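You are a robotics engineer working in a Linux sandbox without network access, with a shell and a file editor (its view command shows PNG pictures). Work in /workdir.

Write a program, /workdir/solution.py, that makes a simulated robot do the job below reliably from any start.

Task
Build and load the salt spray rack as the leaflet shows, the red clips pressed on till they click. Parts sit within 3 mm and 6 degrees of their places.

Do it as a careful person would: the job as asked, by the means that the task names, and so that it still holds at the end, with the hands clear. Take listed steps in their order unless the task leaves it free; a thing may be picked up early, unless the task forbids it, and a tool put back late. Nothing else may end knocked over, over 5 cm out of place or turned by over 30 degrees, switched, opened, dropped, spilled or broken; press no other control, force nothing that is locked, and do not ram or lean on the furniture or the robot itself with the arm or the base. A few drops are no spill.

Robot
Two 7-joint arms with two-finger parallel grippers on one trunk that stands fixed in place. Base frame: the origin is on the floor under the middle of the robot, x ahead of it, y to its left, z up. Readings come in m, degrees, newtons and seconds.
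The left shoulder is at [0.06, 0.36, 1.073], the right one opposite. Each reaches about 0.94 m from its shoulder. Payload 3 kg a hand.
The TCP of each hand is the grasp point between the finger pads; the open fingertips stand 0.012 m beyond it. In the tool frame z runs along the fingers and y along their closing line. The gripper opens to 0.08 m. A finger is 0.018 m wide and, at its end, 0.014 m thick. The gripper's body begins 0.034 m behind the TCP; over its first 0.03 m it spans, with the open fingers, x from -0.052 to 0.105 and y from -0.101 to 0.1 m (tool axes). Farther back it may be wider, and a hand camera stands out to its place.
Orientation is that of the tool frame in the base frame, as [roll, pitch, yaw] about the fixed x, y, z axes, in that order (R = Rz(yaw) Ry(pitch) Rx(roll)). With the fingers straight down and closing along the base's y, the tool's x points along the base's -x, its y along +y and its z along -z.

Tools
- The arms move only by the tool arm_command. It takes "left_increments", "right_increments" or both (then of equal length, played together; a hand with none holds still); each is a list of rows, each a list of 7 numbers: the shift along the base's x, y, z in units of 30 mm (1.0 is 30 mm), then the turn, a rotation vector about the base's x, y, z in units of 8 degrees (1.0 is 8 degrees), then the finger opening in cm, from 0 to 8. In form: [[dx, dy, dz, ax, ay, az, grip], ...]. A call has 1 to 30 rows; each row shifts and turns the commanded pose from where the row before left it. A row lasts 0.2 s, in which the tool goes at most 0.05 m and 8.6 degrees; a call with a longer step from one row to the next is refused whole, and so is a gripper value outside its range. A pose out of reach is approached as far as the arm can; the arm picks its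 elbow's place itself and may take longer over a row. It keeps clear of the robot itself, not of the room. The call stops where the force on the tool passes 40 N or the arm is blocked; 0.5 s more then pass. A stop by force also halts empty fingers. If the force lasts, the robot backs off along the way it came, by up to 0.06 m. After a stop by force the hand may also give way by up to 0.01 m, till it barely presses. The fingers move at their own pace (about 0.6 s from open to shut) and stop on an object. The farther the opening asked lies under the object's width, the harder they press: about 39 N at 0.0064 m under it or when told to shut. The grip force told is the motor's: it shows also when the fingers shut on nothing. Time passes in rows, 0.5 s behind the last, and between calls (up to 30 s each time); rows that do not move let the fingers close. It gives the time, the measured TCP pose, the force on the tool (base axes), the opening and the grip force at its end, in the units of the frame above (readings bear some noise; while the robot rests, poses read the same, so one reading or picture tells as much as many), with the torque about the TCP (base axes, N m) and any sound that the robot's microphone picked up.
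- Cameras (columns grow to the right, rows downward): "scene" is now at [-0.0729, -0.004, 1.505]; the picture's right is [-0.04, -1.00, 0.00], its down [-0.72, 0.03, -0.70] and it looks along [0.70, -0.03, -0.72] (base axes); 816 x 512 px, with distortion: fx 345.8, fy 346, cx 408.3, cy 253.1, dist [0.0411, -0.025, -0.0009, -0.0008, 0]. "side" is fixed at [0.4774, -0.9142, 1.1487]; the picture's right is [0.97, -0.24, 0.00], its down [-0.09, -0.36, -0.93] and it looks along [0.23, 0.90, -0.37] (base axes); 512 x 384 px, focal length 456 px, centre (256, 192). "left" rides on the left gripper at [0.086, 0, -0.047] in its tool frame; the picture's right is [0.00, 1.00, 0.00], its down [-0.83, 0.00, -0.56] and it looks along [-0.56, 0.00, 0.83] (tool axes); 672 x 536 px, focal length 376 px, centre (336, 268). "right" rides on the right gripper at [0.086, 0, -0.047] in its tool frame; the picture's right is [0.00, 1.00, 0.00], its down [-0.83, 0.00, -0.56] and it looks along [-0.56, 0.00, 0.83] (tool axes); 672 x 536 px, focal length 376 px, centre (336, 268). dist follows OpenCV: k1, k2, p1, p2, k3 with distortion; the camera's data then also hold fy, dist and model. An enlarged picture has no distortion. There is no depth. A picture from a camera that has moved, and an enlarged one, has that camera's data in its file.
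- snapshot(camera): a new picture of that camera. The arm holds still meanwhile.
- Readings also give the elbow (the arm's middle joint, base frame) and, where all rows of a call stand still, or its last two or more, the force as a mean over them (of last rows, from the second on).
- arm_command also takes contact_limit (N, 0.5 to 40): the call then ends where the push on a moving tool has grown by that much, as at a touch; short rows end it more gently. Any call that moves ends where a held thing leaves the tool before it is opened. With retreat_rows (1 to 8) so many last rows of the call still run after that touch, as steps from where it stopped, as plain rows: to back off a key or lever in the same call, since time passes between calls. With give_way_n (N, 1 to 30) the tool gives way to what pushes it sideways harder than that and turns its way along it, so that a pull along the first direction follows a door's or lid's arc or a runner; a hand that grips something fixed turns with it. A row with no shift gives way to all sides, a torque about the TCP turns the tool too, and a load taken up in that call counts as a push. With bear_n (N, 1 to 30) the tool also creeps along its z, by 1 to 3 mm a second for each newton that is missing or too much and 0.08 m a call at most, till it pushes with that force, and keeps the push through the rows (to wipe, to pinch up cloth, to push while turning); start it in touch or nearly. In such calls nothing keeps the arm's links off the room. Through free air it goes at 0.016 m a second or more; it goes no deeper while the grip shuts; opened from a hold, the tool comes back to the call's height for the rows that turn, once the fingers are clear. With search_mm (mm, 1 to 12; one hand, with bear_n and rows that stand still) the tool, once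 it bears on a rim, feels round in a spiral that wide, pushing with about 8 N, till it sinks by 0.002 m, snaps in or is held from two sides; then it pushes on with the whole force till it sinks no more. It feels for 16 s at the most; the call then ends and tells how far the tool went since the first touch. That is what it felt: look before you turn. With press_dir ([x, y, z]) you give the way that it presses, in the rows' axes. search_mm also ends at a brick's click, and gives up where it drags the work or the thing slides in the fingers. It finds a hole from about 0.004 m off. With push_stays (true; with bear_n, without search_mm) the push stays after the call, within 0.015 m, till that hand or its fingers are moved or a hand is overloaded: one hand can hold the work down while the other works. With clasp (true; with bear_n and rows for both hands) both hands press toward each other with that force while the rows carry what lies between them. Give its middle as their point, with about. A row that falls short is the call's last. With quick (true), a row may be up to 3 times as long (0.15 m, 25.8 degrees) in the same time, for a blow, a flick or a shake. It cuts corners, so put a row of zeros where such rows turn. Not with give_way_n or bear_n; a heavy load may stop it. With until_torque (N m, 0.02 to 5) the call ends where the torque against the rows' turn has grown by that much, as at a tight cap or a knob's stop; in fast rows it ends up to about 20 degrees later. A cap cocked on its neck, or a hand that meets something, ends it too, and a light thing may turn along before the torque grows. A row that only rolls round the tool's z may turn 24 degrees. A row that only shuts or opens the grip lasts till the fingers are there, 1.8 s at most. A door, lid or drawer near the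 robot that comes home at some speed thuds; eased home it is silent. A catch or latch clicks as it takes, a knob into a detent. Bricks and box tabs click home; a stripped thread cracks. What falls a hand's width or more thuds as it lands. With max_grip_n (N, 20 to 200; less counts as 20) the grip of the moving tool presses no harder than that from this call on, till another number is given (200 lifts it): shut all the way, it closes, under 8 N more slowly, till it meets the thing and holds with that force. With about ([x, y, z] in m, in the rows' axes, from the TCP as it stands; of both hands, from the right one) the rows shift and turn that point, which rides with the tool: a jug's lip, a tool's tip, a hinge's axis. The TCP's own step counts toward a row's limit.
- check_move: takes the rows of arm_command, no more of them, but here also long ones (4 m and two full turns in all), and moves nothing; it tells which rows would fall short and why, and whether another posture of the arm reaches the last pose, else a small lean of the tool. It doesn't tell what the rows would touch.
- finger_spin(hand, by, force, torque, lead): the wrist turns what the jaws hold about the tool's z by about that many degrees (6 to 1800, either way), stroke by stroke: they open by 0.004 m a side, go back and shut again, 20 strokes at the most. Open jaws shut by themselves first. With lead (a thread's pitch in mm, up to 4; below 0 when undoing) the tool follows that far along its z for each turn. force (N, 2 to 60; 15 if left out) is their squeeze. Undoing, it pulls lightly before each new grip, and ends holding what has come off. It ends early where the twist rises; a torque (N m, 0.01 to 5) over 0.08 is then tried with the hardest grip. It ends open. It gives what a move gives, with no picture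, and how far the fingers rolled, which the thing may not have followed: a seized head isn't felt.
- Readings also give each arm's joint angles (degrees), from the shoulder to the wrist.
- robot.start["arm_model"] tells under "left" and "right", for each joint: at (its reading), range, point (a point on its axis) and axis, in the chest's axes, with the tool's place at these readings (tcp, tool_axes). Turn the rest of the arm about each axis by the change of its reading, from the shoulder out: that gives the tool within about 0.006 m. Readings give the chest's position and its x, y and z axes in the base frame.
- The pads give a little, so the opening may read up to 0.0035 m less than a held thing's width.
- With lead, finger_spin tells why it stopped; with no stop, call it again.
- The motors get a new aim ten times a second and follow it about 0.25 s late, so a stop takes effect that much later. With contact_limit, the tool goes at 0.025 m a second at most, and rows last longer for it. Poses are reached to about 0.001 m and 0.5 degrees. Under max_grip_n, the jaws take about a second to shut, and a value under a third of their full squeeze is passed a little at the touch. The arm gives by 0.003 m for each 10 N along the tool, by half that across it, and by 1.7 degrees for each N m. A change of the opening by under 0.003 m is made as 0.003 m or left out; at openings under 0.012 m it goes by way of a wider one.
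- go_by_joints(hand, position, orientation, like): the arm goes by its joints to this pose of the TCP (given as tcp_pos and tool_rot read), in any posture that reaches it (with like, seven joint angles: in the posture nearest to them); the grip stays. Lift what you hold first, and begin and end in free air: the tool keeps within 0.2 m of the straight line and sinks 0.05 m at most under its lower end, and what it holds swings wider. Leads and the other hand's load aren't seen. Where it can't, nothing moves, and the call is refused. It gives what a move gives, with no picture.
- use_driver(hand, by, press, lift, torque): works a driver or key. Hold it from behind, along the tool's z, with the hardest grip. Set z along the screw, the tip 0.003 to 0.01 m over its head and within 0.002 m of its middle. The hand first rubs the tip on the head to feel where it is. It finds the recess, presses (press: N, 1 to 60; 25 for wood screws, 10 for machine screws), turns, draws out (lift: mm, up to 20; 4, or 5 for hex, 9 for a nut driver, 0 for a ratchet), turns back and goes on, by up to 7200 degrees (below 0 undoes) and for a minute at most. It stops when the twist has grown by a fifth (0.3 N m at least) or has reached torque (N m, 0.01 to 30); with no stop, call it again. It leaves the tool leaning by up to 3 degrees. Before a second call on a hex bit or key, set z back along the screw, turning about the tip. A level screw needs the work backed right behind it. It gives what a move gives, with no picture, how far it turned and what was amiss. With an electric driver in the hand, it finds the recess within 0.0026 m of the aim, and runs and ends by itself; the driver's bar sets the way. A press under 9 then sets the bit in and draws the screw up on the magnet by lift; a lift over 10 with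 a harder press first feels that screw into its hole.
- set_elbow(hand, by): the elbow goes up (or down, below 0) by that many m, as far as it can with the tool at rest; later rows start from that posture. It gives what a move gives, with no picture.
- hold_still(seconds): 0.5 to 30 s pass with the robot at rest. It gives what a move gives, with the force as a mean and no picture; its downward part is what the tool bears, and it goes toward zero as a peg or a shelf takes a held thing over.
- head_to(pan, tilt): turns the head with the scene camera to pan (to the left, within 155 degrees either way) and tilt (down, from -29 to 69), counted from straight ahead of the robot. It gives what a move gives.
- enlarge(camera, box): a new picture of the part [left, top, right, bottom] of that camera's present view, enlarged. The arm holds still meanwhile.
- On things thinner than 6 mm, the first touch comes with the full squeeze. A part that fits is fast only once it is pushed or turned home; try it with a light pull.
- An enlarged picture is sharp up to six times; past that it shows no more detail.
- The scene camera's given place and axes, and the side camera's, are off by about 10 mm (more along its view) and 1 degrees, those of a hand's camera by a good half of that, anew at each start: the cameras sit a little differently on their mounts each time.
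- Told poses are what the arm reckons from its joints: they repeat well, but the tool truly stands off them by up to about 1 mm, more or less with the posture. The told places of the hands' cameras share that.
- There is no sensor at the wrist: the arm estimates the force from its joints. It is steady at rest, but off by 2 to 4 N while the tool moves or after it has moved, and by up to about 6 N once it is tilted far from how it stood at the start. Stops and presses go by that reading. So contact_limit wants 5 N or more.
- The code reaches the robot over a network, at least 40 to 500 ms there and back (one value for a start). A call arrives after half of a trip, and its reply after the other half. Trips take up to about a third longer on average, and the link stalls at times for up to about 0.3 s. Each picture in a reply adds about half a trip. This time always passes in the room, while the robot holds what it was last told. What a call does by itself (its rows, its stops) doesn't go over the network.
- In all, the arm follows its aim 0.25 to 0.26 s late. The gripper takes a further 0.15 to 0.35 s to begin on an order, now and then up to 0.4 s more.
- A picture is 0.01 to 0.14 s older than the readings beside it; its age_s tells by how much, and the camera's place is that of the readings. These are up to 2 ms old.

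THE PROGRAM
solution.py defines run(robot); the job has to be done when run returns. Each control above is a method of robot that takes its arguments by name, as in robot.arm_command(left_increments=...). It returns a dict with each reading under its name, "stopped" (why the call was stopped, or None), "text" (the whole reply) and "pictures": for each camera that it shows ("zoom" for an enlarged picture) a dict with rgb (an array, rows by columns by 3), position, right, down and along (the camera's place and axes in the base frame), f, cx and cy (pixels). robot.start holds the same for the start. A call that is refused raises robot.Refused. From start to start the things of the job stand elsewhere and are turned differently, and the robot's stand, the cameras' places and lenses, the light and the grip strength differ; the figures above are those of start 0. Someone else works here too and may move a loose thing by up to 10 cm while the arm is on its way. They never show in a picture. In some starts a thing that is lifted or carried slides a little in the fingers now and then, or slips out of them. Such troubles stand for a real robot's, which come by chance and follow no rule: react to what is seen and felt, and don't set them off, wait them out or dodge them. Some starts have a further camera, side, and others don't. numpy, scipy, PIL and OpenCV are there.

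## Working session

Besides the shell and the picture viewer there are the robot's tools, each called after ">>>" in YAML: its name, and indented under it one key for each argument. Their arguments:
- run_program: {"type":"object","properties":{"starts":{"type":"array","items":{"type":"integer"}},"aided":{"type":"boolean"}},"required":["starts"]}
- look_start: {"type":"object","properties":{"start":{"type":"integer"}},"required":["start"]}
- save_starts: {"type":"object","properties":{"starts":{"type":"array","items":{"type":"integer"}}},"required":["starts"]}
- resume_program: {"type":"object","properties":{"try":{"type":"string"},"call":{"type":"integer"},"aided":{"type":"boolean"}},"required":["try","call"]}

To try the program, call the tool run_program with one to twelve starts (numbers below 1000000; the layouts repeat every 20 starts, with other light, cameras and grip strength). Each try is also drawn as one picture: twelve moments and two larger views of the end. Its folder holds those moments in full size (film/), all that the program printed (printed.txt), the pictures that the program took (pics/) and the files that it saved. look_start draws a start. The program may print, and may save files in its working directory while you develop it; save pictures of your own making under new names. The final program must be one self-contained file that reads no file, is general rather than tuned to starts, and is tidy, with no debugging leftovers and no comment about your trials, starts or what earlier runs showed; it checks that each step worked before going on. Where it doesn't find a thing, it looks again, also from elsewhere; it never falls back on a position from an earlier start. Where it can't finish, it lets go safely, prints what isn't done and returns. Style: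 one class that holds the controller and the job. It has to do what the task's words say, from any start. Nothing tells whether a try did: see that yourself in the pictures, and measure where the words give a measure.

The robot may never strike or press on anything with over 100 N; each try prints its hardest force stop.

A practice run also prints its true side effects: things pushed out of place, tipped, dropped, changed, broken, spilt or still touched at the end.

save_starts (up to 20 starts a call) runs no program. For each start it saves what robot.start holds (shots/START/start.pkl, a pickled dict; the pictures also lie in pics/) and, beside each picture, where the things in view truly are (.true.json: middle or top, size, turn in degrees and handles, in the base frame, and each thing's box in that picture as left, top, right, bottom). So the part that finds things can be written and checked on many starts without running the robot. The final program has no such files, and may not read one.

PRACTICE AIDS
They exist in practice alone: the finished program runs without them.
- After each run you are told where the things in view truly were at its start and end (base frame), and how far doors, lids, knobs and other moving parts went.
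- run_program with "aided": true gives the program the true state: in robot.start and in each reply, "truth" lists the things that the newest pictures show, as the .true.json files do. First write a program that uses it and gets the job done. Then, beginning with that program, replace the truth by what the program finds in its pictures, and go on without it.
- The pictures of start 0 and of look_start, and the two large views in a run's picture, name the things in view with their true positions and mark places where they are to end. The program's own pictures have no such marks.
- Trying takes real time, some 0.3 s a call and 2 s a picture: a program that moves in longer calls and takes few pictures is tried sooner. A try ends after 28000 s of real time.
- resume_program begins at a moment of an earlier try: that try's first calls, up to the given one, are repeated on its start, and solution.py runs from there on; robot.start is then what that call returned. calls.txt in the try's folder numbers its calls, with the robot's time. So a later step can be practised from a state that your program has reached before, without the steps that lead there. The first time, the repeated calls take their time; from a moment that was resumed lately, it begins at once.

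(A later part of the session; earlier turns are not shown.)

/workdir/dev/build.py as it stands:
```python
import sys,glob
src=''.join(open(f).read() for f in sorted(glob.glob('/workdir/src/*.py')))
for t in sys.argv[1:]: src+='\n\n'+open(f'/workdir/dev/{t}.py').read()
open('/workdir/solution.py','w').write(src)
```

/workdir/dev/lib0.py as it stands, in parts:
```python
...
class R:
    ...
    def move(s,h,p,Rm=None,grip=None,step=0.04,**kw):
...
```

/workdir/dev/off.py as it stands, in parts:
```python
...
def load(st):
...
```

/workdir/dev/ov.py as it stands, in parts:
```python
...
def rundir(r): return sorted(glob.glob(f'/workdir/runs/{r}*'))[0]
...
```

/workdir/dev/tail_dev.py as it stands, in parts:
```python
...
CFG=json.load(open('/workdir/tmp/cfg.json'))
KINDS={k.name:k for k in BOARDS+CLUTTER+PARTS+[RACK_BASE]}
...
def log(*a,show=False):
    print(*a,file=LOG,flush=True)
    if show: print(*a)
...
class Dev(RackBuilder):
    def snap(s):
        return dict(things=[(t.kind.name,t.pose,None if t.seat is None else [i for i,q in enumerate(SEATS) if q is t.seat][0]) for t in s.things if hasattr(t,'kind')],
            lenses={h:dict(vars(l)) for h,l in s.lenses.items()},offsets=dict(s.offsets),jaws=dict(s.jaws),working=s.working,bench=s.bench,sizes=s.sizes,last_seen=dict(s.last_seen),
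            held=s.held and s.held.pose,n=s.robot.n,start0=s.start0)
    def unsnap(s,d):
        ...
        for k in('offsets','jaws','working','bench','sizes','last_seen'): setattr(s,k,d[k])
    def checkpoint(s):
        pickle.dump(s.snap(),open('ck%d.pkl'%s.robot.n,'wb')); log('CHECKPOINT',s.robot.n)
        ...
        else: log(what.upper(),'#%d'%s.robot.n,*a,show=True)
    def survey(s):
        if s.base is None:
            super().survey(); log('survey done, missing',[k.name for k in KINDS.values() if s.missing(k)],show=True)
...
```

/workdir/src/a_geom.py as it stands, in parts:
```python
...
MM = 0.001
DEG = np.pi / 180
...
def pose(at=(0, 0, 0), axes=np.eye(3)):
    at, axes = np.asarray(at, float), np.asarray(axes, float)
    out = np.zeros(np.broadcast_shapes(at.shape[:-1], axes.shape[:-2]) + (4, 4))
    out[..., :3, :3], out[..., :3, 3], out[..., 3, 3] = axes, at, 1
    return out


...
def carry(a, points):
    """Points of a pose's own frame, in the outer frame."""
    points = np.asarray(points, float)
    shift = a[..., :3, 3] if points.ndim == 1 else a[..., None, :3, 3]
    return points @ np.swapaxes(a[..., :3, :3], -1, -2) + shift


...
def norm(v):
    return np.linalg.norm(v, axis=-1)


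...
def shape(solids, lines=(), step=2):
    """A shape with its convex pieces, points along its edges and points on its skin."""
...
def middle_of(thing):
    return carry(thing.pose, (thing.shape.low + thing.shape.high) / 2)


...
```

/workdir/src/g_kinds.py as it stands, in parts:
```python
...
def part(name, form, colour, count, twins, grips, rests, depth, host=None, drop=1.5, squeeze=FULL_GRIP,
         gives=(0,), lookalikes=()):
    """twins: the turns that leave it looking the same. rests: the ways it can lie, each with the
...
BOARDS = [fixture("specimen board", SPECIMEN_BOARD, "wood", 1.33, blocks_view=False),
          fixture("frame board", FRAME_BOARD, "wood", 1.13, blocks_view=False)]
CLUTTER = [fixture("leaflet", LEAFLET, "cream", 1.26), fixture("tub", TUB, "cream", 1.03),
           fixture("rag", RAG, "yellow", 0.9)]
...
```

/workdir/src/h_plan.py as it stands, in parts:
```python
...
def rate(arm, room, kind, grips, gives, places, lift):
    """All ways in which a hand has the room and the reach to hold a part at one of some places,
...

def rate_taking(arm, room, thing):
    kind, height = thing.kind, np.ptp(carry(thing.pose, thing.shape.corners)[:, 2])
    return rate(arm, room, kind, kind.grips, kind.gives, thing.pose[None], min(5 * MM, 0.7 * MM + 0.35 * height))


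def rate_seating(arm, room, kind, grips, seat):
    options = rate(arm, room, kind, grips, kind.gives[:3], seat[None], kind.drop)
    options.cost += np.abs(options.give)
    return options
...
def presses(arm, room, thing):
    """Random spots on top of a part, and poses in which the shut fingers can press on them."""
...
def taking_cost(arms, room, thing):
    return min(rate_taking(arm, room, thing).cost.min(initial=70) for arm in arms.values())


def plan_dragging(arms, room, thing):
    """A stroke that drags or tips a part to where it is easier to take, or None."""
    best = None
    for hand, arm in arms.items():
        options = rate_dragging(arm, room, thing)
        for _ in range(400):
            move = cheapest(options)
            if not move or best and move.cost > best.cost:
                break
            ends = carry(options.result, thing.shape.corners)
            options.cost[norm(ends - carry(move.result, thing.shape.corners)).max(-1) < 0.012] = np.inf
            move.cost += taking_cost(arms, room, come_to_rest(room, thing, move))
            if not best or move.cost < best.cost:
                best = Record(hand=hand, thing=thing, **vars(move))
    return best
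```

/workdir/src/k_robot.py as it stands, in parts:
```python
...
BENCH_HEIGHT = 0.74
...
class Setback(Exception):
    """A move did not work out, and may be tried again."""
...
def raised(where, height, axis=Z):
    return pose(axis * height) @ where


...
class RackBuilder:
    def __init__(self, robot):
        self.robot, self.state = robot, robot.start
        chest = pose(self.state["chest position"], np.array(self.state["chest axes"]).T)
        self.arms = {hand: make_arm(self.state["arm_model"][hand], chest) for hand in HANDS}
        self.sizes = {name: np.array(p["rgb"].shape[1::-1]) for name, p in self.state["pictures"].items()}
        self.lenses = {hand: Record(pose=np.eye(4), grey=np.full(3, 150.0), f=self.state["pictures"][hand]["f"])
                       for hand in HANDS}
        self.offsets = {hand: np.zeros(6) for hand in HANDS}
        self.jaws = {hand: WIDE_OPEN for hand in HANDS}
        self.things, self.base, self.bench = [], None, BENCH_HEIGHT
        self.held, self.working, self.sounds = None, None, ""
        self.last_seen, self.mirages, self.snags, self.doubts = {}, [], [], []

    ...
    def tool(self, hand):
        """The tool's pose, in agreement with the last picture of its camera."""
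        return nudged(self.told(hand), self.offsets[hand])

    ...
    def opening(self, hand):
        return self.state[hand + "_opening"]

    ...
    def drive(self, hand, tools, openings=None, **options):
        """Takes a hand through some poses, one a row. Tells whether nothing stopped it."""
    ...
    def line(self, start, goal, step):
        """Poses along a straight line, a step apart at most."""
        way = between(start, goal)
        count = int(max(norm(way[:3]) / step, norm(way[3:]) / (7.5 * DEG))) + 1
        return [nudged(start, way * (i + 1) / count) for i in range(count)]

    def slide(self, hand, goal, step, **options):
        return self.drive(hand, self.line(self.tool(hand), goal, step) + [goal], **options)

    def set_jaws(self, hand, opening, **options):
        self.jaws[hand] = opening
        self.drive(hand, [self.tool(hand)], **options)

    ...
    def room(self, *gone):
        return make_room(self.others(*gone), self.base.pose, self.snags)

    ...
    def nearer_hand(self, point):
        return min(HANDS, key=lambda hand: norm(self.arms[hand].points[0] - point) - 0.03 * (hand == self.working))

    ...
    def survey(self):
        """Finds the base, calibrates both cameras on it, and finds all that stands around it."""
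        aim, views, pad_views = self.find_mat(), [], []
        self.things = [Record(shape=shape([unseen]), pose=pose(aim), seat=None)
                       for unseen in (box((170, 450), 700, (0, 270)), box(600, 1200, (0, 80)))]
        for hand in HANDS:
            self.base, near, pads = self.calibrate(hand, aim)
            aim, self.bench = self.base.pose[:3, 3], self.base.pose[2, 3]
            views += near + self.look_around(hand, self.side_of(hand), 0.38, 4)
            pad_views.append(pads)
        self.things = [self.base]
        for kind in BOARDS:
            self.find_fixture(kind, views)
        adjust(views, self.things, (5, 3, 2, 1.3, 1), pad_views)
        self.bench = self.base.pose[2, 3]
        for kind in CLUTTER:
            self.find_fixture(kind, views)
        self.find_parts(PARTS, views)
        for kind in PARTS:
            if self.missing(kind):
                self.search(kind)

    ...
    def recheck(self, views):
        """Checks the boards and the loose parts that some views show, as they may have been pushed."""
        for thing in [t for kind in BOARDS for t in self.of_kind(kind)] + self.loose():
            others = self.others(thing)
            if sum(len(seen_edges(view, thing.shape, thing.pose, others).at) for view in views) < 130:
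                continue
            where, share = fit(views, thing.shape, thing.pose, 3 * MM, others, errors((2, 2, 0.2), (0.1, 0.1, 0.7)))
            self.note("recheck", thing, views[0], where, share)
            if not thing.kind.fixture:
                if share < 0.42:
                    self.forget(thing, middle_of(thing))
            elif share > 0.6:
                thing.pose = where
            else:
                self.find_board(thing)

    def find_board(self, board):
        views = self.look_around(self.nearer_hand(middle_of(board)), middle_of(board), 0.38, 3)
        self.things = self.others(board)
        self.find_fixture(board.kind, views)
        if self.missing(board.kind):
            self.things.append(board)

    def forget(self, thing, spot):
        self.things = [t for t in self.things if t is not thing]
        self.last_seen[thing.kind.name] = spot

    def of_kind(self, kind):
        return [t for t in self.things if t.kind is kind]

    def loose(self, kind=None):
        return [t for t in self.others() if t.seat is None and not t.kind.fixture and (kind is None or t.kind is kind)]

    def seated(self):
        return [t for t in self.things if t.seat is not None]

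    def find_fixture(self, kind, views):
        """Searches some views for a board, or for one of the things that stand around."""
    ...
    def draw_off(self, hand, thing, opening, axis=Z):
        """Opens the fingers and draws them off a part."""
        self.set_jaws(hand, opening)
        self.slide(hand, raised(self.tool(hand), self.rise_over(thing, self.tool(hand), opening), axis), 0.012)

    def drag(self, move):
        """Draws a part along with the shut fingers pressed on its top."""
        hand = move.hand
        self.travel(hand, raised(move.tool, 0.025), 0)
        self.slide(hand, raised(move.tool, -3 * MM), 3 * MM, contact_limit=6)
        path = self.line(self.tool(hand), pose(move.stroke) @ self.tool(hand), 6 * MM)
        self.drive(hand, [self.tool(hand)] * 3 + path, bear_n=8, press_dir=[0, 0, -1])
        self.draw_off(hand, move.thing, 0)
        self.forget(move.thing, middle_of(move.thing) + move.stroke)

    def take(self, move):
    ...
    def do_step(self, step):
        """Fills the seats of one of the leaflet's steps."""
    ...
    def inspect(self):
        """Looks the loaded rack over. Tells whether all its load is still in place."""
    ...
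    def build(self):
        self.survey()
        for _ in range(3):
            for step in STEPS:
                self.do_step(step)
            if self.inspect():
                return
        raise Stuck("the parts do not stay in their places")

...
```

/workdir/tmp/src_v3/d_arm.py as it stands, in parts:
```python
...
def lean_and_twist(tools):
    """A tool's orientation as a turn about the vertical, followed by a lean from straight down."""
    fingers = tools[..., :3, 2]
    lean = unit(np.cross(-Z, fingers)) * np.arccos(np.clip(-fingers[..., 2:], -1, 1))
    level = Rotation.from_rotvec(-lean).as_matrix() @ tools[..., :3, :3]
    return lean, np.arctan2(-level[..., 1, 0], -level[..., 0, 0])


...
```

```bash
cd /workdir && python - <<'E'
def sub(f,a,b,cnt=1):
    s=open(f).read(); assert s.count(a)>=1,(f,a); s=s.replace(a,b) if cnt==0 else s.replace(a,b,cnt); open(f,'w').write(s)
H='src/h_plan.py'
sub(H,'''def rate_taking(arm, room, thing):
    kind, height = thing.kind, np.ptp(carry(thing.pose, thing.shape.corners)[:, 2])
    return rate(arm, room, kind, kind.grips, kind.gives, thing.pose[None], min(5 * MM, 0.7 * MM + 0.35 * height))
''','''def rate_taking(arm, room, thing):
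    """The ways to take a part. Those in which a finger hardly gets down to it cost more."""
    kind, height = thing.kind, np.ptp(carry(thing.pose, thing.shape.corners)[:, 2])
    options = rate(arm, room, kind, kind.grips, kind.gives, thing.pose[None], min(5 * MM, 0.7 * MM + 0.35 * height))
    short = options.lift + kind.grips.widths[options.grip] / 2 * np.abs(np.sin(options.give * DEG))
    options.cost += np.maximum(0, short / MM - 4) ** 2
    return options
''')
sub(H,"return min(rate_taking(arm, room, thing).cost.min(initial=70) for arm in arms.values())","return 1.5 * min(rate_taking(arm, room, thing).cost.min(initial=50) for arm in arms.values())")
E
echo '{"resume":"/workdir/runs/019_start74/ck81.pkl","force":true,"stop":4}' > tmp/cfg.json; python dev/build.py tail_dev
```

```text
(no output)
```

>>> resume_program:
  try: "019_start74"
  call: 81

```text
start 74: the program ran to its end; ended at 561 s after 101 calls; force stops 0; side effects: none; picture: runs/020_start74/film.png
truly, at the start (base frame, m): rack cheek middle [0.677, 0.426, 0.785], turned -85.0 degrees; hanger bar middle [0.794, 0.351, 0.764], turned -85.0 degrees; rack cheek middle [0.683, 0.362, 0.785], turned -85.0 degrees; hanger bar middle [0.935, 0.327, 0.746], turned 75.0 degrees; zinc sample bolt middle [0.815, -0.273, 0.774], turned 66.0 degrees; zinc sample bolt middle [0.685, -0.311, 0.774], turned -16.0 degrees; passivated sample bolt middle [0.672, -0.149, 0.774], turned -8.0 degrees; passivated sample bolt middle [0.715, -0.14, 0.774], turned -90.0 degrees; oxide sample bolt middle [0.732, -0.244, 0.774], turned 93.0 degrees; oxide sample bolt middle [0.593, -0.081, 0.766], turned -93.0 degrees; fog collector middle [0.761, -0.114, 0.778], turned 2.0 degrees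; fog funnel middle [0.893, -0.252, 0.757], turned 176.0 degrees; reference panel middle [0.785, -0.278, 0.783], turned -90.0 degrees; locking clip middle [0.608, 0.275, 0.752], turned -175.0 degrees; locking clip middle [0.635, 0.177, 0.748], turned 91.0 degrees; specimen board middle [0.75, -0.21, 0.756], turned -90.0 degrees
truly, at the end (base frame, m): rack cheek middle [0.818, 0.135, 0.791], turned -90.0 degrees; hanger bar middle [0.844, 0.051, 0.822], turned -90.0 degrees; rack cheek middle [0.818, -0.035, 0.791], turned 90.0 degrees; hanger bar middle [0.792, 0.049, 0.822], turned -90.0 degrees; zinc sample bolt middle [0.815, -0.273, 0.774], turned 66.0 degrees; zinc sample bolt middle [0.685, -0.311, 0.774], turned -16.0 degrees; passivated sample bolt middle [0.672, -0.149, 0.774], turned -8.0 degrees; passivated sample bolt middle [0.715, -0.14, 0.774], turned -90.0 degrees; oxide sample bolt middle [0.732, -0.244, 0.774], turned 93.0 degrees; oxide sample bolt middle [0.593, -0.081, 0.766], turned -93.0 degrees; fog collector middle [0.761, -0.114, 0.778], turned 2.0 degrees; fog funnel middle [0.893, -0.252, 0.757], turned 176.0 degrees; reference panel middle [0.785, -0.278, 0.783], turned -90.0 degrees; locking clip middle [0.592, 0.274, 0.748], turned 7.0 degrees; locking clip middle [0.635, 0.177, 0.748], turned 91.0 degrees
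SETBACK #159 the bar did not come up
STUCK stop
seated 4 of 15, calls 182, sim 561 s, real 422 s
```

```bash
cd /workdir/dev && grep -E "^(TAKE|DRAG|PUT|SETB|STUCK|   recheck|   held|   conf|   ins|   sits)|bear_n|left the" ../runs/020_start74/log.txt | cut -c1-170; cat > ev.py <<'E'
"""ev.py RUN kind: poses of loose things of a kind over time"""
from ck import *
run=rundir(sys.argv[1]); last=None
for n in sorted(int(os.path.basename(f)[1:-4]) for f in glob.glob(run+'/v*.pkl')):
    d=pickle.load(open(f'{run}/v{n}.pkl','rb'))
    now=[(k,np.round(carry(p,(KINDS[k].shape.low+KINDS[k].shape.high)/2),3).tolist(),round(np.degrees(np.arctan2(p[1,1],p[0,1]))%180),np.round(p[2,:3],1).tolist()) for k,p,s in d['things'] if k in sys.argv[2:] and s is None]
    if now!=last: print(n,now)
    last=now
E
OMP_NUM_THREADS=1 python ev.py 020_start74 bar "frame board"
```

```text
DRAG l bar cost 53 [0.916 0.252 0.769] [-14.  84.   0.] l26
  #84 250s arm_c l n=18 {'bear_n': 8, 'press_dir': [0, 0, -1]} pos [0.9051, 0.3342, 0.7683] F [-1.3, -1.4, 7.4] op 0.0 gf 25.3 j [8, 72, -10, 58, 18, 24, 20] |   
   recheck frame board share 0.74 moved [-0.6 -0.7 -0.2] [-0.  0.  0.]
DRAG l bar cost 88 [0.892 0.326 0.771] [  4. -24.   0.] l43
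  #95 290s arm_c l n=8 {'bear_n': 8, 'press_dir': [0, 0, -1]} pos [0.8977, 0.302, 0.7698] F [-1.8, 2.9, 8.5] op 0.0 gf 27.6 j [8, 70, -9, 64, -52, 12, -137] |   
   recheck specimen board share 0.74 moved [-2.4 -1.1  0.1] [-0.   0.  -0.3]
   recheck frame board share 0.68 moved [ 0.5  0.2 -0.2] [-0.2  0.1 -0.1]
   recheck funnel share 0.46 moved [-1.7  1.  -1.1] [-0.  0.  0.]
DRAG l bar cost 87 [0.922 0.407 0.767] [-4. 21.  0.] l38
  #106 333s arm_c l n=7 {'bear_n': 8, 'press_dir': [0, 0, -1]} pos [0.9206, 0.4258, 0.7665] F [-0.7, -0.7, 10.1] op 0.0 gf 28.3 j [-14, 78, 15, 54, -40, 14, -155] |   
   recheck frame board share 0.67 moved [-0.  -0.3  0.1] [ 0.  -0.   0.2]
DRAG l bar cost 88 [0.909 0.322 0.768] [ -1. -21.   0.] l25
  #117 372s arm_c l n=7 {'bear_n': 8, 'press_dir': [0, 0, -1]} pos [0.9095, 0.3016, 0.7673] F [-1.5, 1.9, 9.6] op 0.0 gf 28.0 j [-3, 76, 13, 50, -31, 33, -130] |   
   recheck frame board share 0.67 moved [-0.6  0.3  0. ] [ 0.  -0.  -0.1]
DRAG l bar cost 87 [0.9   0.307 0.767] [-1. 25.  0.] l23
  #128 416s arm_c l n=8 {'bear_n': 8, 'press_dir': [0, 0, -1]} pos [0.8996, 0.3303, 0.7662] F [0.7, -1.7, 6.8] op 0.0 gf 27.8 j [-2, 72, 5, 55, 5, 31, -16] |   
   recheck frame board share 0.78 moved [ 0.4 -0.2  0. ] [-0.  0.  0.]
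DRAG l bar cost 60 [0.907 0.345 0.768] [-26.  20.   0.] l28
  #139 454s arm_c l n=9 {'bear_n': 8, 'press_dir': [0, 0, -1]} pos [0.8825, 0.3641, 0.7664] F [1.3, -0.8, 7.1] op 0.0 gf 26.9 j [-14, 68, 18, 68, -37, 19, -165] |   
   recheck frame board share 0.47 moved [0.6 3.4 0. ] [ 0.  -0.  -0.2]
TAKE left bar cost 9.7 lean 21 give -4 lift 2.6 open 38 at [0.891 0.403 0.759]
   confirm bar share 0.94 moved [ 0.5  0.2 -0.3] [ 0.4  1.4 -0. ]
  #159 502s arm_c l n=10  pos [0.8922, 0.4022, 0.808] F [-0.8, 0.8, 1.8] op 0.0 gf 28.2 j [8, 76, -20, 41, 0, 55, 80] | stopped in row 10 (left hand): the held thing left
SETBACK #159 the bar did not come up
   recheck frame board share 0.71 moved [-0.1 -0.4 -0. ] [-0.1  0.  -0.2]
TAKE left bar cost 19.1 lean 15 give -8 lift 4.6 open 38 at [0.892 0.374 0.76 ]
   confirm bar share 0.94 moved [ 0.6 -0.4 -0.4] [-0.1  1.5 -0.1]
   held bar share 0.91 moved [-1.1  0.2 -0.3] [1.  8.3 0.7]
PUT  seat cost 2.6 lean 13 give 0 lift 0.0 open 34 at [0.792 0.095 0.836]
   held bar share 0.92 moved [-0.3 -0.1 -0.2] [ 0.1 -0.9 -0.3]
   inserted short 0.7 miss [ 0.2  0.2 -0.7] [ 0.3  0.1 -0.1]
   sits bar share 0.95 moved [ 0.7 -0.5  0.1] [ 0.   2.1 -0.1]
STUCK stop
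88 [('frame board', [0.749, 0.348, 0.751], 95, [-0.0, -0.0, 1.0])]
99 [('frame board', [0.749, 0.347, 0.751], 95, [-0.0, -0.0, 1.0])]
110 [('frame board', [0.749, 0.347, 0.75], 95, [-0.0, -0.0, 1.0])]
156 [('frame board', [0.728, 0.349, 0.75], 95, [0.0, -0.0, 1.0]), ('bar', [0.898, 0.428, 0.746], 75, [-0.1, 0.0, -1.0])]
162 [('frame board', [0.728, 0.349, 0.75], 95, [0.0, -0.0, 1.0])]
169 [('frame board', [0.728, 0.349, 0.75], 95, [-0.0, -0.0, 1.0]), ('bar', [0.899, 0.419, 0.747], 83, [0.1, 0.0, 1.0])]
173 [('frame board', [0.728, 0.349, 0.75], 95, [-0.0, -0.0, 1.0]), ('bar', [0.899, 0.418, 0.746], 83, [0.0, -0.0, 1.0])]
180 [('frame board', [0.728, 0.349, 0.75], 95, [-0.0, -0.0, 1.0]), ('bar', [0.792, 0.05, 0.823], 90, [-0.0, 0.0, 1.0])]
```

```bash
cd /workdir && python - <<'E'
def sub(f,a,b,cnt=1):
    s=open(f).read(); assert s.count(a)>=1,(f,a); s=s.replace(a,b) if cnt==0 else s.replace(a,b,cnt); open(f,'w').write(s)
H='src/h_plan.py';K='src/k_robot.py';T='dev/tail_dev.py'
sub(H,"min(initial=50)","min(initial=70)")
sub(H,"for _ in range(400):","for _ in range(600):")
sub(H,".max(-1) < 0.012] = np.inf",".max(-1) < 0.015] = np.inf")
sub(K,'''        self.draw_off(hand, move.thing, 0)
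        self.forget(move.thing, middle_of(move.thing) + move.stroke)
''','''        self.slide(hand, raised(self.tool(hand), 0.04), 0.012)
        self.forget(move.thing, middle_of(move.thing) + move.stroke)

    def put_right(self, board):
        """Draws a board back to where it stood, if it has been pushed well away from there."""
        stroke, hand = (self.homes[board.kind.name] - middle_of(board)) * (1, 1, 0), self.nearer_hand(middle_of(board))
        if norm(stroke) > 0.03:
            spots, tools = presses(self.arms[hand], self.room(board), board)
            if len(spots):
                costs = 100 * norm(spots - middle_of(board)) + 5 * norm(lean_and_twist(tools)[0])
                self.drag(Record(hand=hand, thing=board, tool=tools[costs.argmin()], stroke=stroke))
                self.find_board(board)
''')
sub(K,'''        for kind in CLUTTER:
            self.find_fixture(kind, views)
''','''        self.homes = {board.kind.name: middle_of(board) for board in self.boards()}
        for kind in CLUTTER:
            self.find_fixture(kind, views)
''')
sub(K,"for thing in [t for kind in BOARDS for t in self.of_kind(kind)] + self.loose():","for thing in self.boards() + self.loose():")
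sub(K,'''    def seated(self):''','''    def boards(self):
        return [board for kind in BOARDS for board in self.of_kind(kind)]

    def seated(self):''')
sub(K,"self.things, self.base, self.bench = [], None, BENCH_HEIGHT","self.things, self.base, self.bench, self.homes = [], None, BENCH_HEIGHT, {}")
sub(K,'''                self.do_step(step)
            if self.inspect():''','''                self.do_step(step)
            for board in self.boards():
                self.put_right(board)
            if self.inspect():''')
sub(T,"held=s.held and s.held.pose,","homes=s.homes,held=s.held and s.held.pose,")
sub(T,"    def checkpoint(s):","        s.homes=d.get('homes') or {b.kind.name:middle_of(b) for b in s.boards()}\n    def checkpoint(s):")
sub(T,"    def survey(s):","""    luck=None; carrying=False
    def put(s):
        s.carrying=True
        try: super().put()
        finally: s.carrying=False
    def cross(s,hand,goal,opening=None):
        if s.luck is None: s.luck=np.random.default_rng(int(abs(s.start0['left_tcp_pos'][0])*1e4+s.lenses['left'].f*100)+CFG.get('seed',0)); s.drops={}
        if s.held and s.carrying:
            name=s.held.thing.kind.name; s.carrying=False
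            if s.luck.random()<CFG.get('drop',{}).get(name.split()[-1],0)*0.5**s.drops.get(name,0):
                s.drops[name]=s.drops.get(name,0)+1
                route=s.route(hand,goal,0); k=int(s.luck.random()*len(route))
                rows=s.line(s.tool(hand),route[0],0.03)+[p for a,b in zip(route[:k],route[1:k+1]) for p in s.line(a,b,0.04)]
                s.drive(hand,rows+rows[-1:]); s.set_jaws(hand,min(0.08,s.opening(hand)+0.008)); s.drive(hand,[s.tool(hand)]*2); s.set_jaws(hand,0)
                log('DROPPED',name,np.round(s.tool(hand)[:3,3],3),'op',s.opening(hand),show=True)
                raise Setback('test drop')
        return super().cross(hand,goal,opening)
    def survey(s):""")
E
echo '{"drop":{"cheek":0.7,"bar":0.4,"clip":0.25,"bolt":0.3,"panel":0.8,"collector":0.8,"funnel":0.8}}' > tmp/cfg.json; python dev/build.py tail_dev
```

```text
(no output)
```

>>> run_program:
  starts: [65,66,77,79]
  aided: true

```text
start 65: the program ran to its end; ended at 1587 s after 640 calls; force stops 0; side effects: none; picture: runs/021_start65/film.png
truly, at the start (base frame, m): rack cheek middle [0.623, 0.34, 0.785], turned -88.0 degrees; hanger bar middle [0.736, 0.259, 0.764], turned -88.0 degrees; rack cheek middle [0.625, 0.275, 0.785], turned -88.0 degrees; hanger bar middle [0.825, 0.248, 0.759], turned 74.0 degrees; zinc sample bolt middle [0.859, -0.341, 0.766], turned -55.0 degrees; zinc sample bolt middle [0.69, -0.344, 0.774], turned -173.0 degrees; passivated sample bolt middle [0.586, -0.124, 0.766], turned -176.0 degrees; passivated sample bolt middle [0.665, -0.19, 0.774], turned -90.0 degrees; oxide sample bolt middle [0.709, -0.212, 0.774], turned -29.0 degrees; oxide sample bolt middle [0.894, -0.208, 0.766], turned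 -98.0 degrees; fog collector middle [0.729, -0.121, 0.77], turned 21.0 degrees; fog funnel middle [0.593, -0.414, 0.771], turned -54.0 degrees; reference panel middle [0.735, -0.328, 0.783], turned -90.0 degrees; locking clip middle [0.689, 0.413, 0.748], turned 108.0 degrees; locking clip middle [0.55, 0.01, 0.748], turned -21.0 degrees; frame board middle [0.691, 0.258, 0.751], turned -88.0 degrees
truly, at the end (base frame, m): rack cheek middle [0.768, 0.085, 0.791], turned 90.0 degrees; hanger bar middle [0.742, -0.001, 0.822], turned -90.0 degrees; rack cheek middle [0.768, -0.085, 0.791], turned 90.0 degrees; hanger bar middle [0.794, 0.0, 0.822], turned -90.0 degrees; zinc sample bolt middle [0.742, 0.049, 0.81], turned 90.0 degrees; zinc sample bolt middle [0.794, 0.05, 0.81], turned -30.0 degrees; passivated sample bolt middle [0.742, -0.001, 0.81], turned -29.0 degrees; passivated sample bolt middle [0.794, 0.0, 0.81], turned 90.0 degrees; oxide sample bolt middle [0.794, -0.051, 0.81], turned -30.0 degrees; oxide sample bolt middle [0.742, -0.051, 0.81], turned -146.0 degrees; fog collector middle [0.768, -0.028, 0.838], turned 0.0 degrees; fog funnel middle [0.593, -0.414, 0.771], turned -54.0 degrees; reference panel middle [0.686, -0.055, 0.79], turned 90.0 degrees; locking clip middle [0.768, 0.085, 0.83], turned 90.0 degrees; locking clip middle [0.768, -0.085, 0.83], turned -90.0 degrees
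survey done, missing []
DROPPED collector [ 0.757 -0.209  0.868] op 0.0
SETBACK #47 test drop
DROPPED cheek [0.785 0.051 0.881] op 0.0
SETBACK #66 test drop
DROPPED cheek [0.766 0.126 0.869] op 0.0
SETBACK #83 test drop
DROPPED cheek [ 0.735 -0.005  0.879] op 0.0
SETBACK #102 test drop
SETBACK #113 the fingers met something beside the cheek
SETBACK #124 the fingers met something beside the cheek
DROPPED clip [0.736 0.388 0.883] op 0.0
SETBACK #209 test drop
SETBACK #278 the zinc bolt did not come up
SETBACK #290 the zinc bolt did not come up
DROPPED zinc bolt [ 0.841 -0.235  0.864] op 0.0
SETBACK #308 test drop
SETBACK #360 the zinc bolt did not come up
DROPPED black bolt [ 0.877 -0.191  0.872] op 0.0
SETBACK #403 test drop
SETBACK #445 the black bolt did not go in
SETBACK #453 the black bolt did not go in
SETBACK #461 the black bolt did not go in
SETBACK #469 the black bolt did not go in
DROPPED panel [ 0.734 -0.328  0.871] op 0.0
SETBACK #489 test drop
DROPPED collector [ 0.742 -0.214  0.828] op 0.0
SETBACK #520 test drop
DROPPED collector [ 0.757 -0.098  0.911] op 0.0
SETBACK #548 test drop
SETBACK #612 the collector is not where it was
STUCK no collector can be found and taken
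seated 13 of 15, calls 640, sim 1587 s, real 2214 s

start 66: the program ran to its end; ended at 2324 s after 806 calls; force stops 0; side effects: none; picture: runs/021_start66/film.png
truly, at the start (base frame, m): rack cheek middle [0.695, 0.35, 0.785], turned -90.0 degrees; hanger bar middle [0.805, 0.265, 0.764], turned -90.0 degrees; rack cheek middle [0.695, 0.285, 0.785], turned -90.0 degrees; hanger bar middle [0.905, 0.219, 0.753], turned -53.0 degrees; zinc sample bolt middle [0.679, -0.382, 0.766], turned -117.0 degrees; zinc sample bolt middle [0.69, -0.313, 0.774], turned -29.0 degrees; passivated sample bolt middle [0.64, -0.161, 0.774], turned -132.0 degrees; passivated sample bolt middle [0.788, -0.203, 0.774], turned 10.0 degrees; oxide sample bolt middle [0.707, -0.229, 0.774], turned 41.0 degrees; oxide sample bolt middle [0.628, -0.402, 0.766], turned 164.0 degrees; fog collector middle [0.757, -0.159, 0.778], turned 100.0 degrees; fog funnel middle [0.845, -0.322, 0.779], turned -177.0 degrees; reference panel middle [0.785, -0.328, 0.783], turned -90.0 degrees; locking clip middle [0.741, 0.423, 0.748], turned 68.0 degrees; locking clip middle [0.692, 0.132, 0.75], turned -91.0 degrees; frame board middle [0.76, 0.265, 0.751], turned -90.0 degrees
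truly, at the end (base frame, m): rack cheek middle [0.819, -0.085, 0.791], turned -90.0 degrees; hanger bar middle [0.793, 0.0, 0.822], turned -90.0 degrees; rack cheek middle [0.819, 0.085, 0.791], turned -89.0 degrees; hanger bar middle [0.845, 0.0, 0.822], turned -90.0 degrees; zinc sample bolt middle [0.83, -0.052, 0.762], turned -109.0 degrees; zinc sample bolt middle [0.844, 0.05, 0.81], turned 31.0 degrees; passivated sample bolt middle [0.844, 0.0, 0.81], turned 30.0 degrees; passivated sample bolt middle [0.802, 0.015, 0.762], turned 140.0 degrees; oxide sample bolt middle [0.793, -0.051, 0.81], turned 30.0 degrees; oxide sample bolt middle [0.845, -0.051, 0.81], turned -150.0 degrees; fog collector middle [0.7, -0.461, 0.77], turned 173.0 degrees; fog funnel middle [0.78, -0.5, 0.757], turned -130.0 degrees; reference panel middle [0.784, -0.336, 0.783], turned -91.0 degrees; locking clip middle [0.819, -0.085, 0.83], turned 90.0 degrees; locking clip middle [0.819, 0.085, 0.83], turned 91.0 degrees
survey done, missing []
DROPPED cheek [0.788 0.122 0.895] op 0.0
SETBACK #49 test drop
SETBACK #63 the hand was stopped on its way
SETBACK #85 the cheek did not go in
DROPPED cheek [ 0.786 -0.086  0.864] op 0.0
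SETBACK #90 test drop
DROPPED collector [ 0.781 -0.246  0.886] op 0.0
SETBACK #109 test drop
SETBACK #154 the fingers met something beside the cheek
DROPPED cheek [ 0.709 -0.016  0.824] op 0.0
SETBACK #171 test drop
DROPPED bar [0.808 0.294 0.852] op 0.0
SETBACK #231 test drop
SETBACK #246 the bar slid in the fingers
DROPPED clip [0.697 0.427 0.866] op 0.0
SETBACK #278 test drop
DROPPED clip [0.663 0.408 0.881] op 0.0
SETBACK #295 test drop
DROPPED zinc bolt [ 0.834 -0.046  0.903] op 0.0
SETBACK #354 test drop
DROPPED black bolt [ 0.765 -0.185  0.875] op 0.0
SETBACK #399 test drop
DROPPED yellow bolt [ 0.789 -0.347  0.891] op 0.0
SETBACK #500 test drop
SETBACK #566 the zinc bolt is not where it was
SETBACK #605 the zinc bolt is not where it was
DROPPED funnel [ 0.796 -0.233  0.842] op 0.0
SETBACK #661 test drop
SETBACK #698 the funnel slid in the fingers
DROPPED funnel [ 0.764 -0.452  0.851] op 0.0
SETBACK #703 test drop
DROPPED yellow bolt [0.663 0.048 0.835] op 0.0
SETBACK #766 test drop
DROPPED yellow bolt [0.746 0.001 0.877] op 0.0
SETBACK #796 test drop
STUCK no zinc bolt can be found and taken
seated 10 of 15, calls 806, sim 2324 s, real 2752 s

start 77: the program ran to its end; ended at 744 s after 320 calls; force stops 0; side effects: none; picture: runs/021_start77/film.png
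truly, at the start (base frame, m): rack cheek middle [0.678, 0.464, 0.785], turned -89.0 degrees; hanger bar middle [0.79, 0.381, 0.764], turned -89.0 degrees; rack cheek middle [0.68, 0.399, 0.785], turned -89.0 degrees; hanger bar middle [0.848, 0.382, 0.764], turned -89.0 degrees; zinc sample bolt middle [0.603, -0.185, 0.766], turned 175.0 degrees; zinc sample bolt middle [0.694, -0.226, 0.774], turned 28.0 degrees; passivated sample bolt middle [0.609, -0.069, 0.766], turned -144.0 degrees; passivated sample bolt middle [0.715, -0.09, 0.774], turned -90.0 degrees; oxide sample bolt middle [0.801, -0.134, 0.774], turned -176.0 degrees; oxide sample bolt middle [0.92, -0.244, 0.766], turned 52.0 degrees; fog collector middle [0.785, -0.09, 0.778], turned -90.0 degrees; fog funnel middle [0.859, -0.123, 0.779], turned -96.0 degrees; reference panel middle [0.785, -0.228, 0.783], turned -90.0 degrees; locking clip middle [0.676, 0.338, 0.763], turned -89.0 degrees; locking clip middle [0.629, 0.214, 0.748], turned -45.0 degrees; specimen board middle [0.75, -0.16, 0.756], turned -90.0 degrees
truly, at the end (base frame, m): rack cheek middle [0.818, 0.016, 0.792], turned 90.0 degrees; hanger bar middle [0.845, 0.101, 0.823], turned -90.0 degrees; rack cheek middle [0.818, 0.185, 0.791], turned -90.0 degrees; hanger bar middle [0.792, 0.101, 0.823], turned -90.0 degrees; zinc sample bolt middle [0.844, 0.151, 0.81], turned 150.0 degrees; zinc sample bolt middle [0.793, 0.151, 0.81], turned 29.0 degrees; passivated sample bolt middle [0.792, 0.101, 0.81], turned 150.0 degrees; passivated sample bolt middle [0.845, 0.101, 0.81], turned -90.0 degrees; oxide sample bolt middle [0.845, 0.05, 0.81], turned -150.0 degrees; oxide sample bolt middle [0.792, 0.051, 0.81], turned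 90.0 degrees; fog collector middle [0.785, -0.09, 0.778], turned -90.0 degrees; fog funnel middle [0.859, -0.123, 0.779], turned -96.0 degrees; reference panel middle [0.934, -0.054, 0.741], turned -109.0 degrees; locking clip middle [0.818, 0.017, 0.83], turned 90.0 degrees; locking clip middle [0.818, 0.185, 0.83], turned 90.0 degrees
survey done, missing []
DROPPED cheek [0.795 0.176 0.882] op 0.0
SETBACK #49 test drop
DROPPED bar [0.843 0.355 0.849] op 0.0
SETBACK #106 test drop
SETBACK #160 the clip is not where it was
DROPPED yellow bolt [ 0.61  -0.072  0.864] op 0.0
SETBACK #204 test drop
SETBACK #280 the fingers met something beside the black bolt
DROPPED panel [ 0.804 -0.063  0.919] op 0.0
SETBACK #310 test drop
STUCK no panel can be found and taken
seated 12 of 15, calls 320, sim 744 s, real 957 s

start 79: the program ran to its end; ended at 1465 s after 585 calls; force stops 0; side effects: none; picture: runs/021_start79/film.png
truly, at the start (base frame, m): rack cheek middle [0.619, 0.404, 0.785], turned -87.0 degrees; hanger bar middle [0.734, 0.326, 0.764], turned -87.0 degrees; rack cheek middle [0.623, 0.339, 0.785], turned -87.0 degrees; hanger bar middle [0.825, 0.349, 0.751], turned -87.0 degrees; zinc sample bolt middle [0.87, -0.182, 0.766], turned 1.0 degrees; zinc sample bolt middle [0.676, -0.353, 0.766], turned 56.0 degrees; passivated sample bolt middle [0.626, -0.12, 0.774], turned -28.0 degrees; passivated sample bolt middle [0.669, -0.118, 0.774], turned 14.0 degrees; oxide sample bolt middle [0.704, -0.263, 0.774], turned -26.0 degrees; oxide sample bolt middle [0.538, 0.018, 0.766], turned 143.0 degrees; fog collector middle [0.735, -0.14, 0.778], turned -90.0 degrees; fog funnel middle [0.796, -0.264, 0.779], turned 141.0 degrees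; reference panel middle [0.735, -0.278, 0.783], turned -90.0 degrees; locking clip middle [0.691, 0.49, 0.748], turned -121.0 degrees; locking clip middle [0.578, 0.097, 0.748], turned -110.0 degrees; specimen board middle [0.7, -0.21, 0.756], turned -90.0 degrees
truly, at the end (base frame, m): rack cheek middle [0.769, 0.135, 0.791], turned 90.0 degrees; hanger bar middle [0.794, 0.05, 0.822], turned -90.0 degrees; rack cheek middle [0.769, -0.035, 0.791], turned -90.0 degrees; hanger bar middle [0.743, 0.05, 0.822], turned -90.0 degrees; zinc sample bolt middle [0.743, 0.1, 0.81], turned 30.0 degrees; zinc sample bolt middle [0.794, 0.1, 0.81], turned -31.0 degrees; passivated sample bolt middle [0.794, 0.05, 0.81], turned 149.0 degrees; passivated sample bolt middle [0.743, 0.049, 0.81], turned 30.0 degrees; oxide sample bolt middle [0.795, 0.0, 0.81], turned 30.0 degrees; oxide sample bolt middle [0.743, 0.0, 0.81], turned 32.0 degrees; fog collector middle [0.68, 0.12, 0.784], turned 6.0 degrees; fog funnel middle [0.68, 0.12, 0.81], turned 156.0 degrees; reference panel middle [0.686, -0.005, 0.79], turned -90.0 degrees; locking clip middle [0.769, -0.035, 0.83], turned 90.0 degrees; locking clip middle [0.769, 0.135, 0.83], turned 90.0 degrees; frame board middle [0.691, 0.323, 0.751], turned -87.0 degrees
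survey done, missing []
DROPPED cheek [0.762 0.051 0.869] op 0.0
SETBACK #49 test drop
SETBACK #127 the bar did not go in
SETBACK #152 the bar did not go in
DROPPED bar [0.76  0.25  0.864] op 0.0
SETBACK #168 test drop
DROPPED clip [0.651 0.054 0.891] op 0.0
SETBACK #229 test drop
SETBACK #276 the clip slid in the fingers
SETBACK #279 the clip slid in the fingers
SETBACK #287 the clip is not where it was
SETBACK #298 the fingers met something beside the clip
SETBACK #318 the clip did not go in
DROPPED yellow bolt [ 0.675 -0.104  0.867] op 0.0
SETBACK #413 test drop
DROPPED collector [ 0.75  -0.024  0.908] op 0.031
SETBACK #480 test drop
SETBACK #484 the collector slid in the fingers
SETBACK #487 the collector slid in the fingers
SETBACK #491 the collector slid in the fingers
DROPPED collector [0.681 0.119 0.877] op 0.0
SETBACK #496 test drop
DROPPED funnel [ 0.772 -0.041  0.918] op 0.0
SETBACK #533 test drop
seated 15 of 15, calls 585, sim 1465 s, real 1968 s
```

```bash
cd /workdir; ls; wc -l src/*; cat tmp/cfg.json; ls runs | tail -20; cat dev/s.sh
```

```text
dev
pics
runs
shots
solution.py
src
start0
tmp
   201 src/a_geom.py
    98 src/b_shapes.py
   183 src/c_vision.py
    64 src/d_arm.py
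    64 src/e_relief.py
   145 src/f_search.py
   111 src/g_kinds.py
   306 src/h_plan.py
   860 src/k_robot.py
    10 src/z_run.py
  2042 total
{"drop":{"cheek":0.7,"bar":0.4,"clip":0.25,"bolt":0.3,"panel":0.8,"collector":0.8,"funnel":0.8}}
016_start35
017_start20
017_start22
017_start31
017_start32
018_start41
018_start43
018_start54
018_start56
018_start58
019_start61
019_start73
019_start74
019_start76
019_start78
020_start74
021_start65
021_start66
021_start77
021_start79
#!/bin/bash
python sm.py "$@" | sed 's/<host[^>]*>//g; s/STOP([a-z]* hand): it sank[^)]*)/SANK/g; s/STOP([a-z]* hand): it felt[^)]*)/FELT/g' | cut -c1-${W:-380}
```

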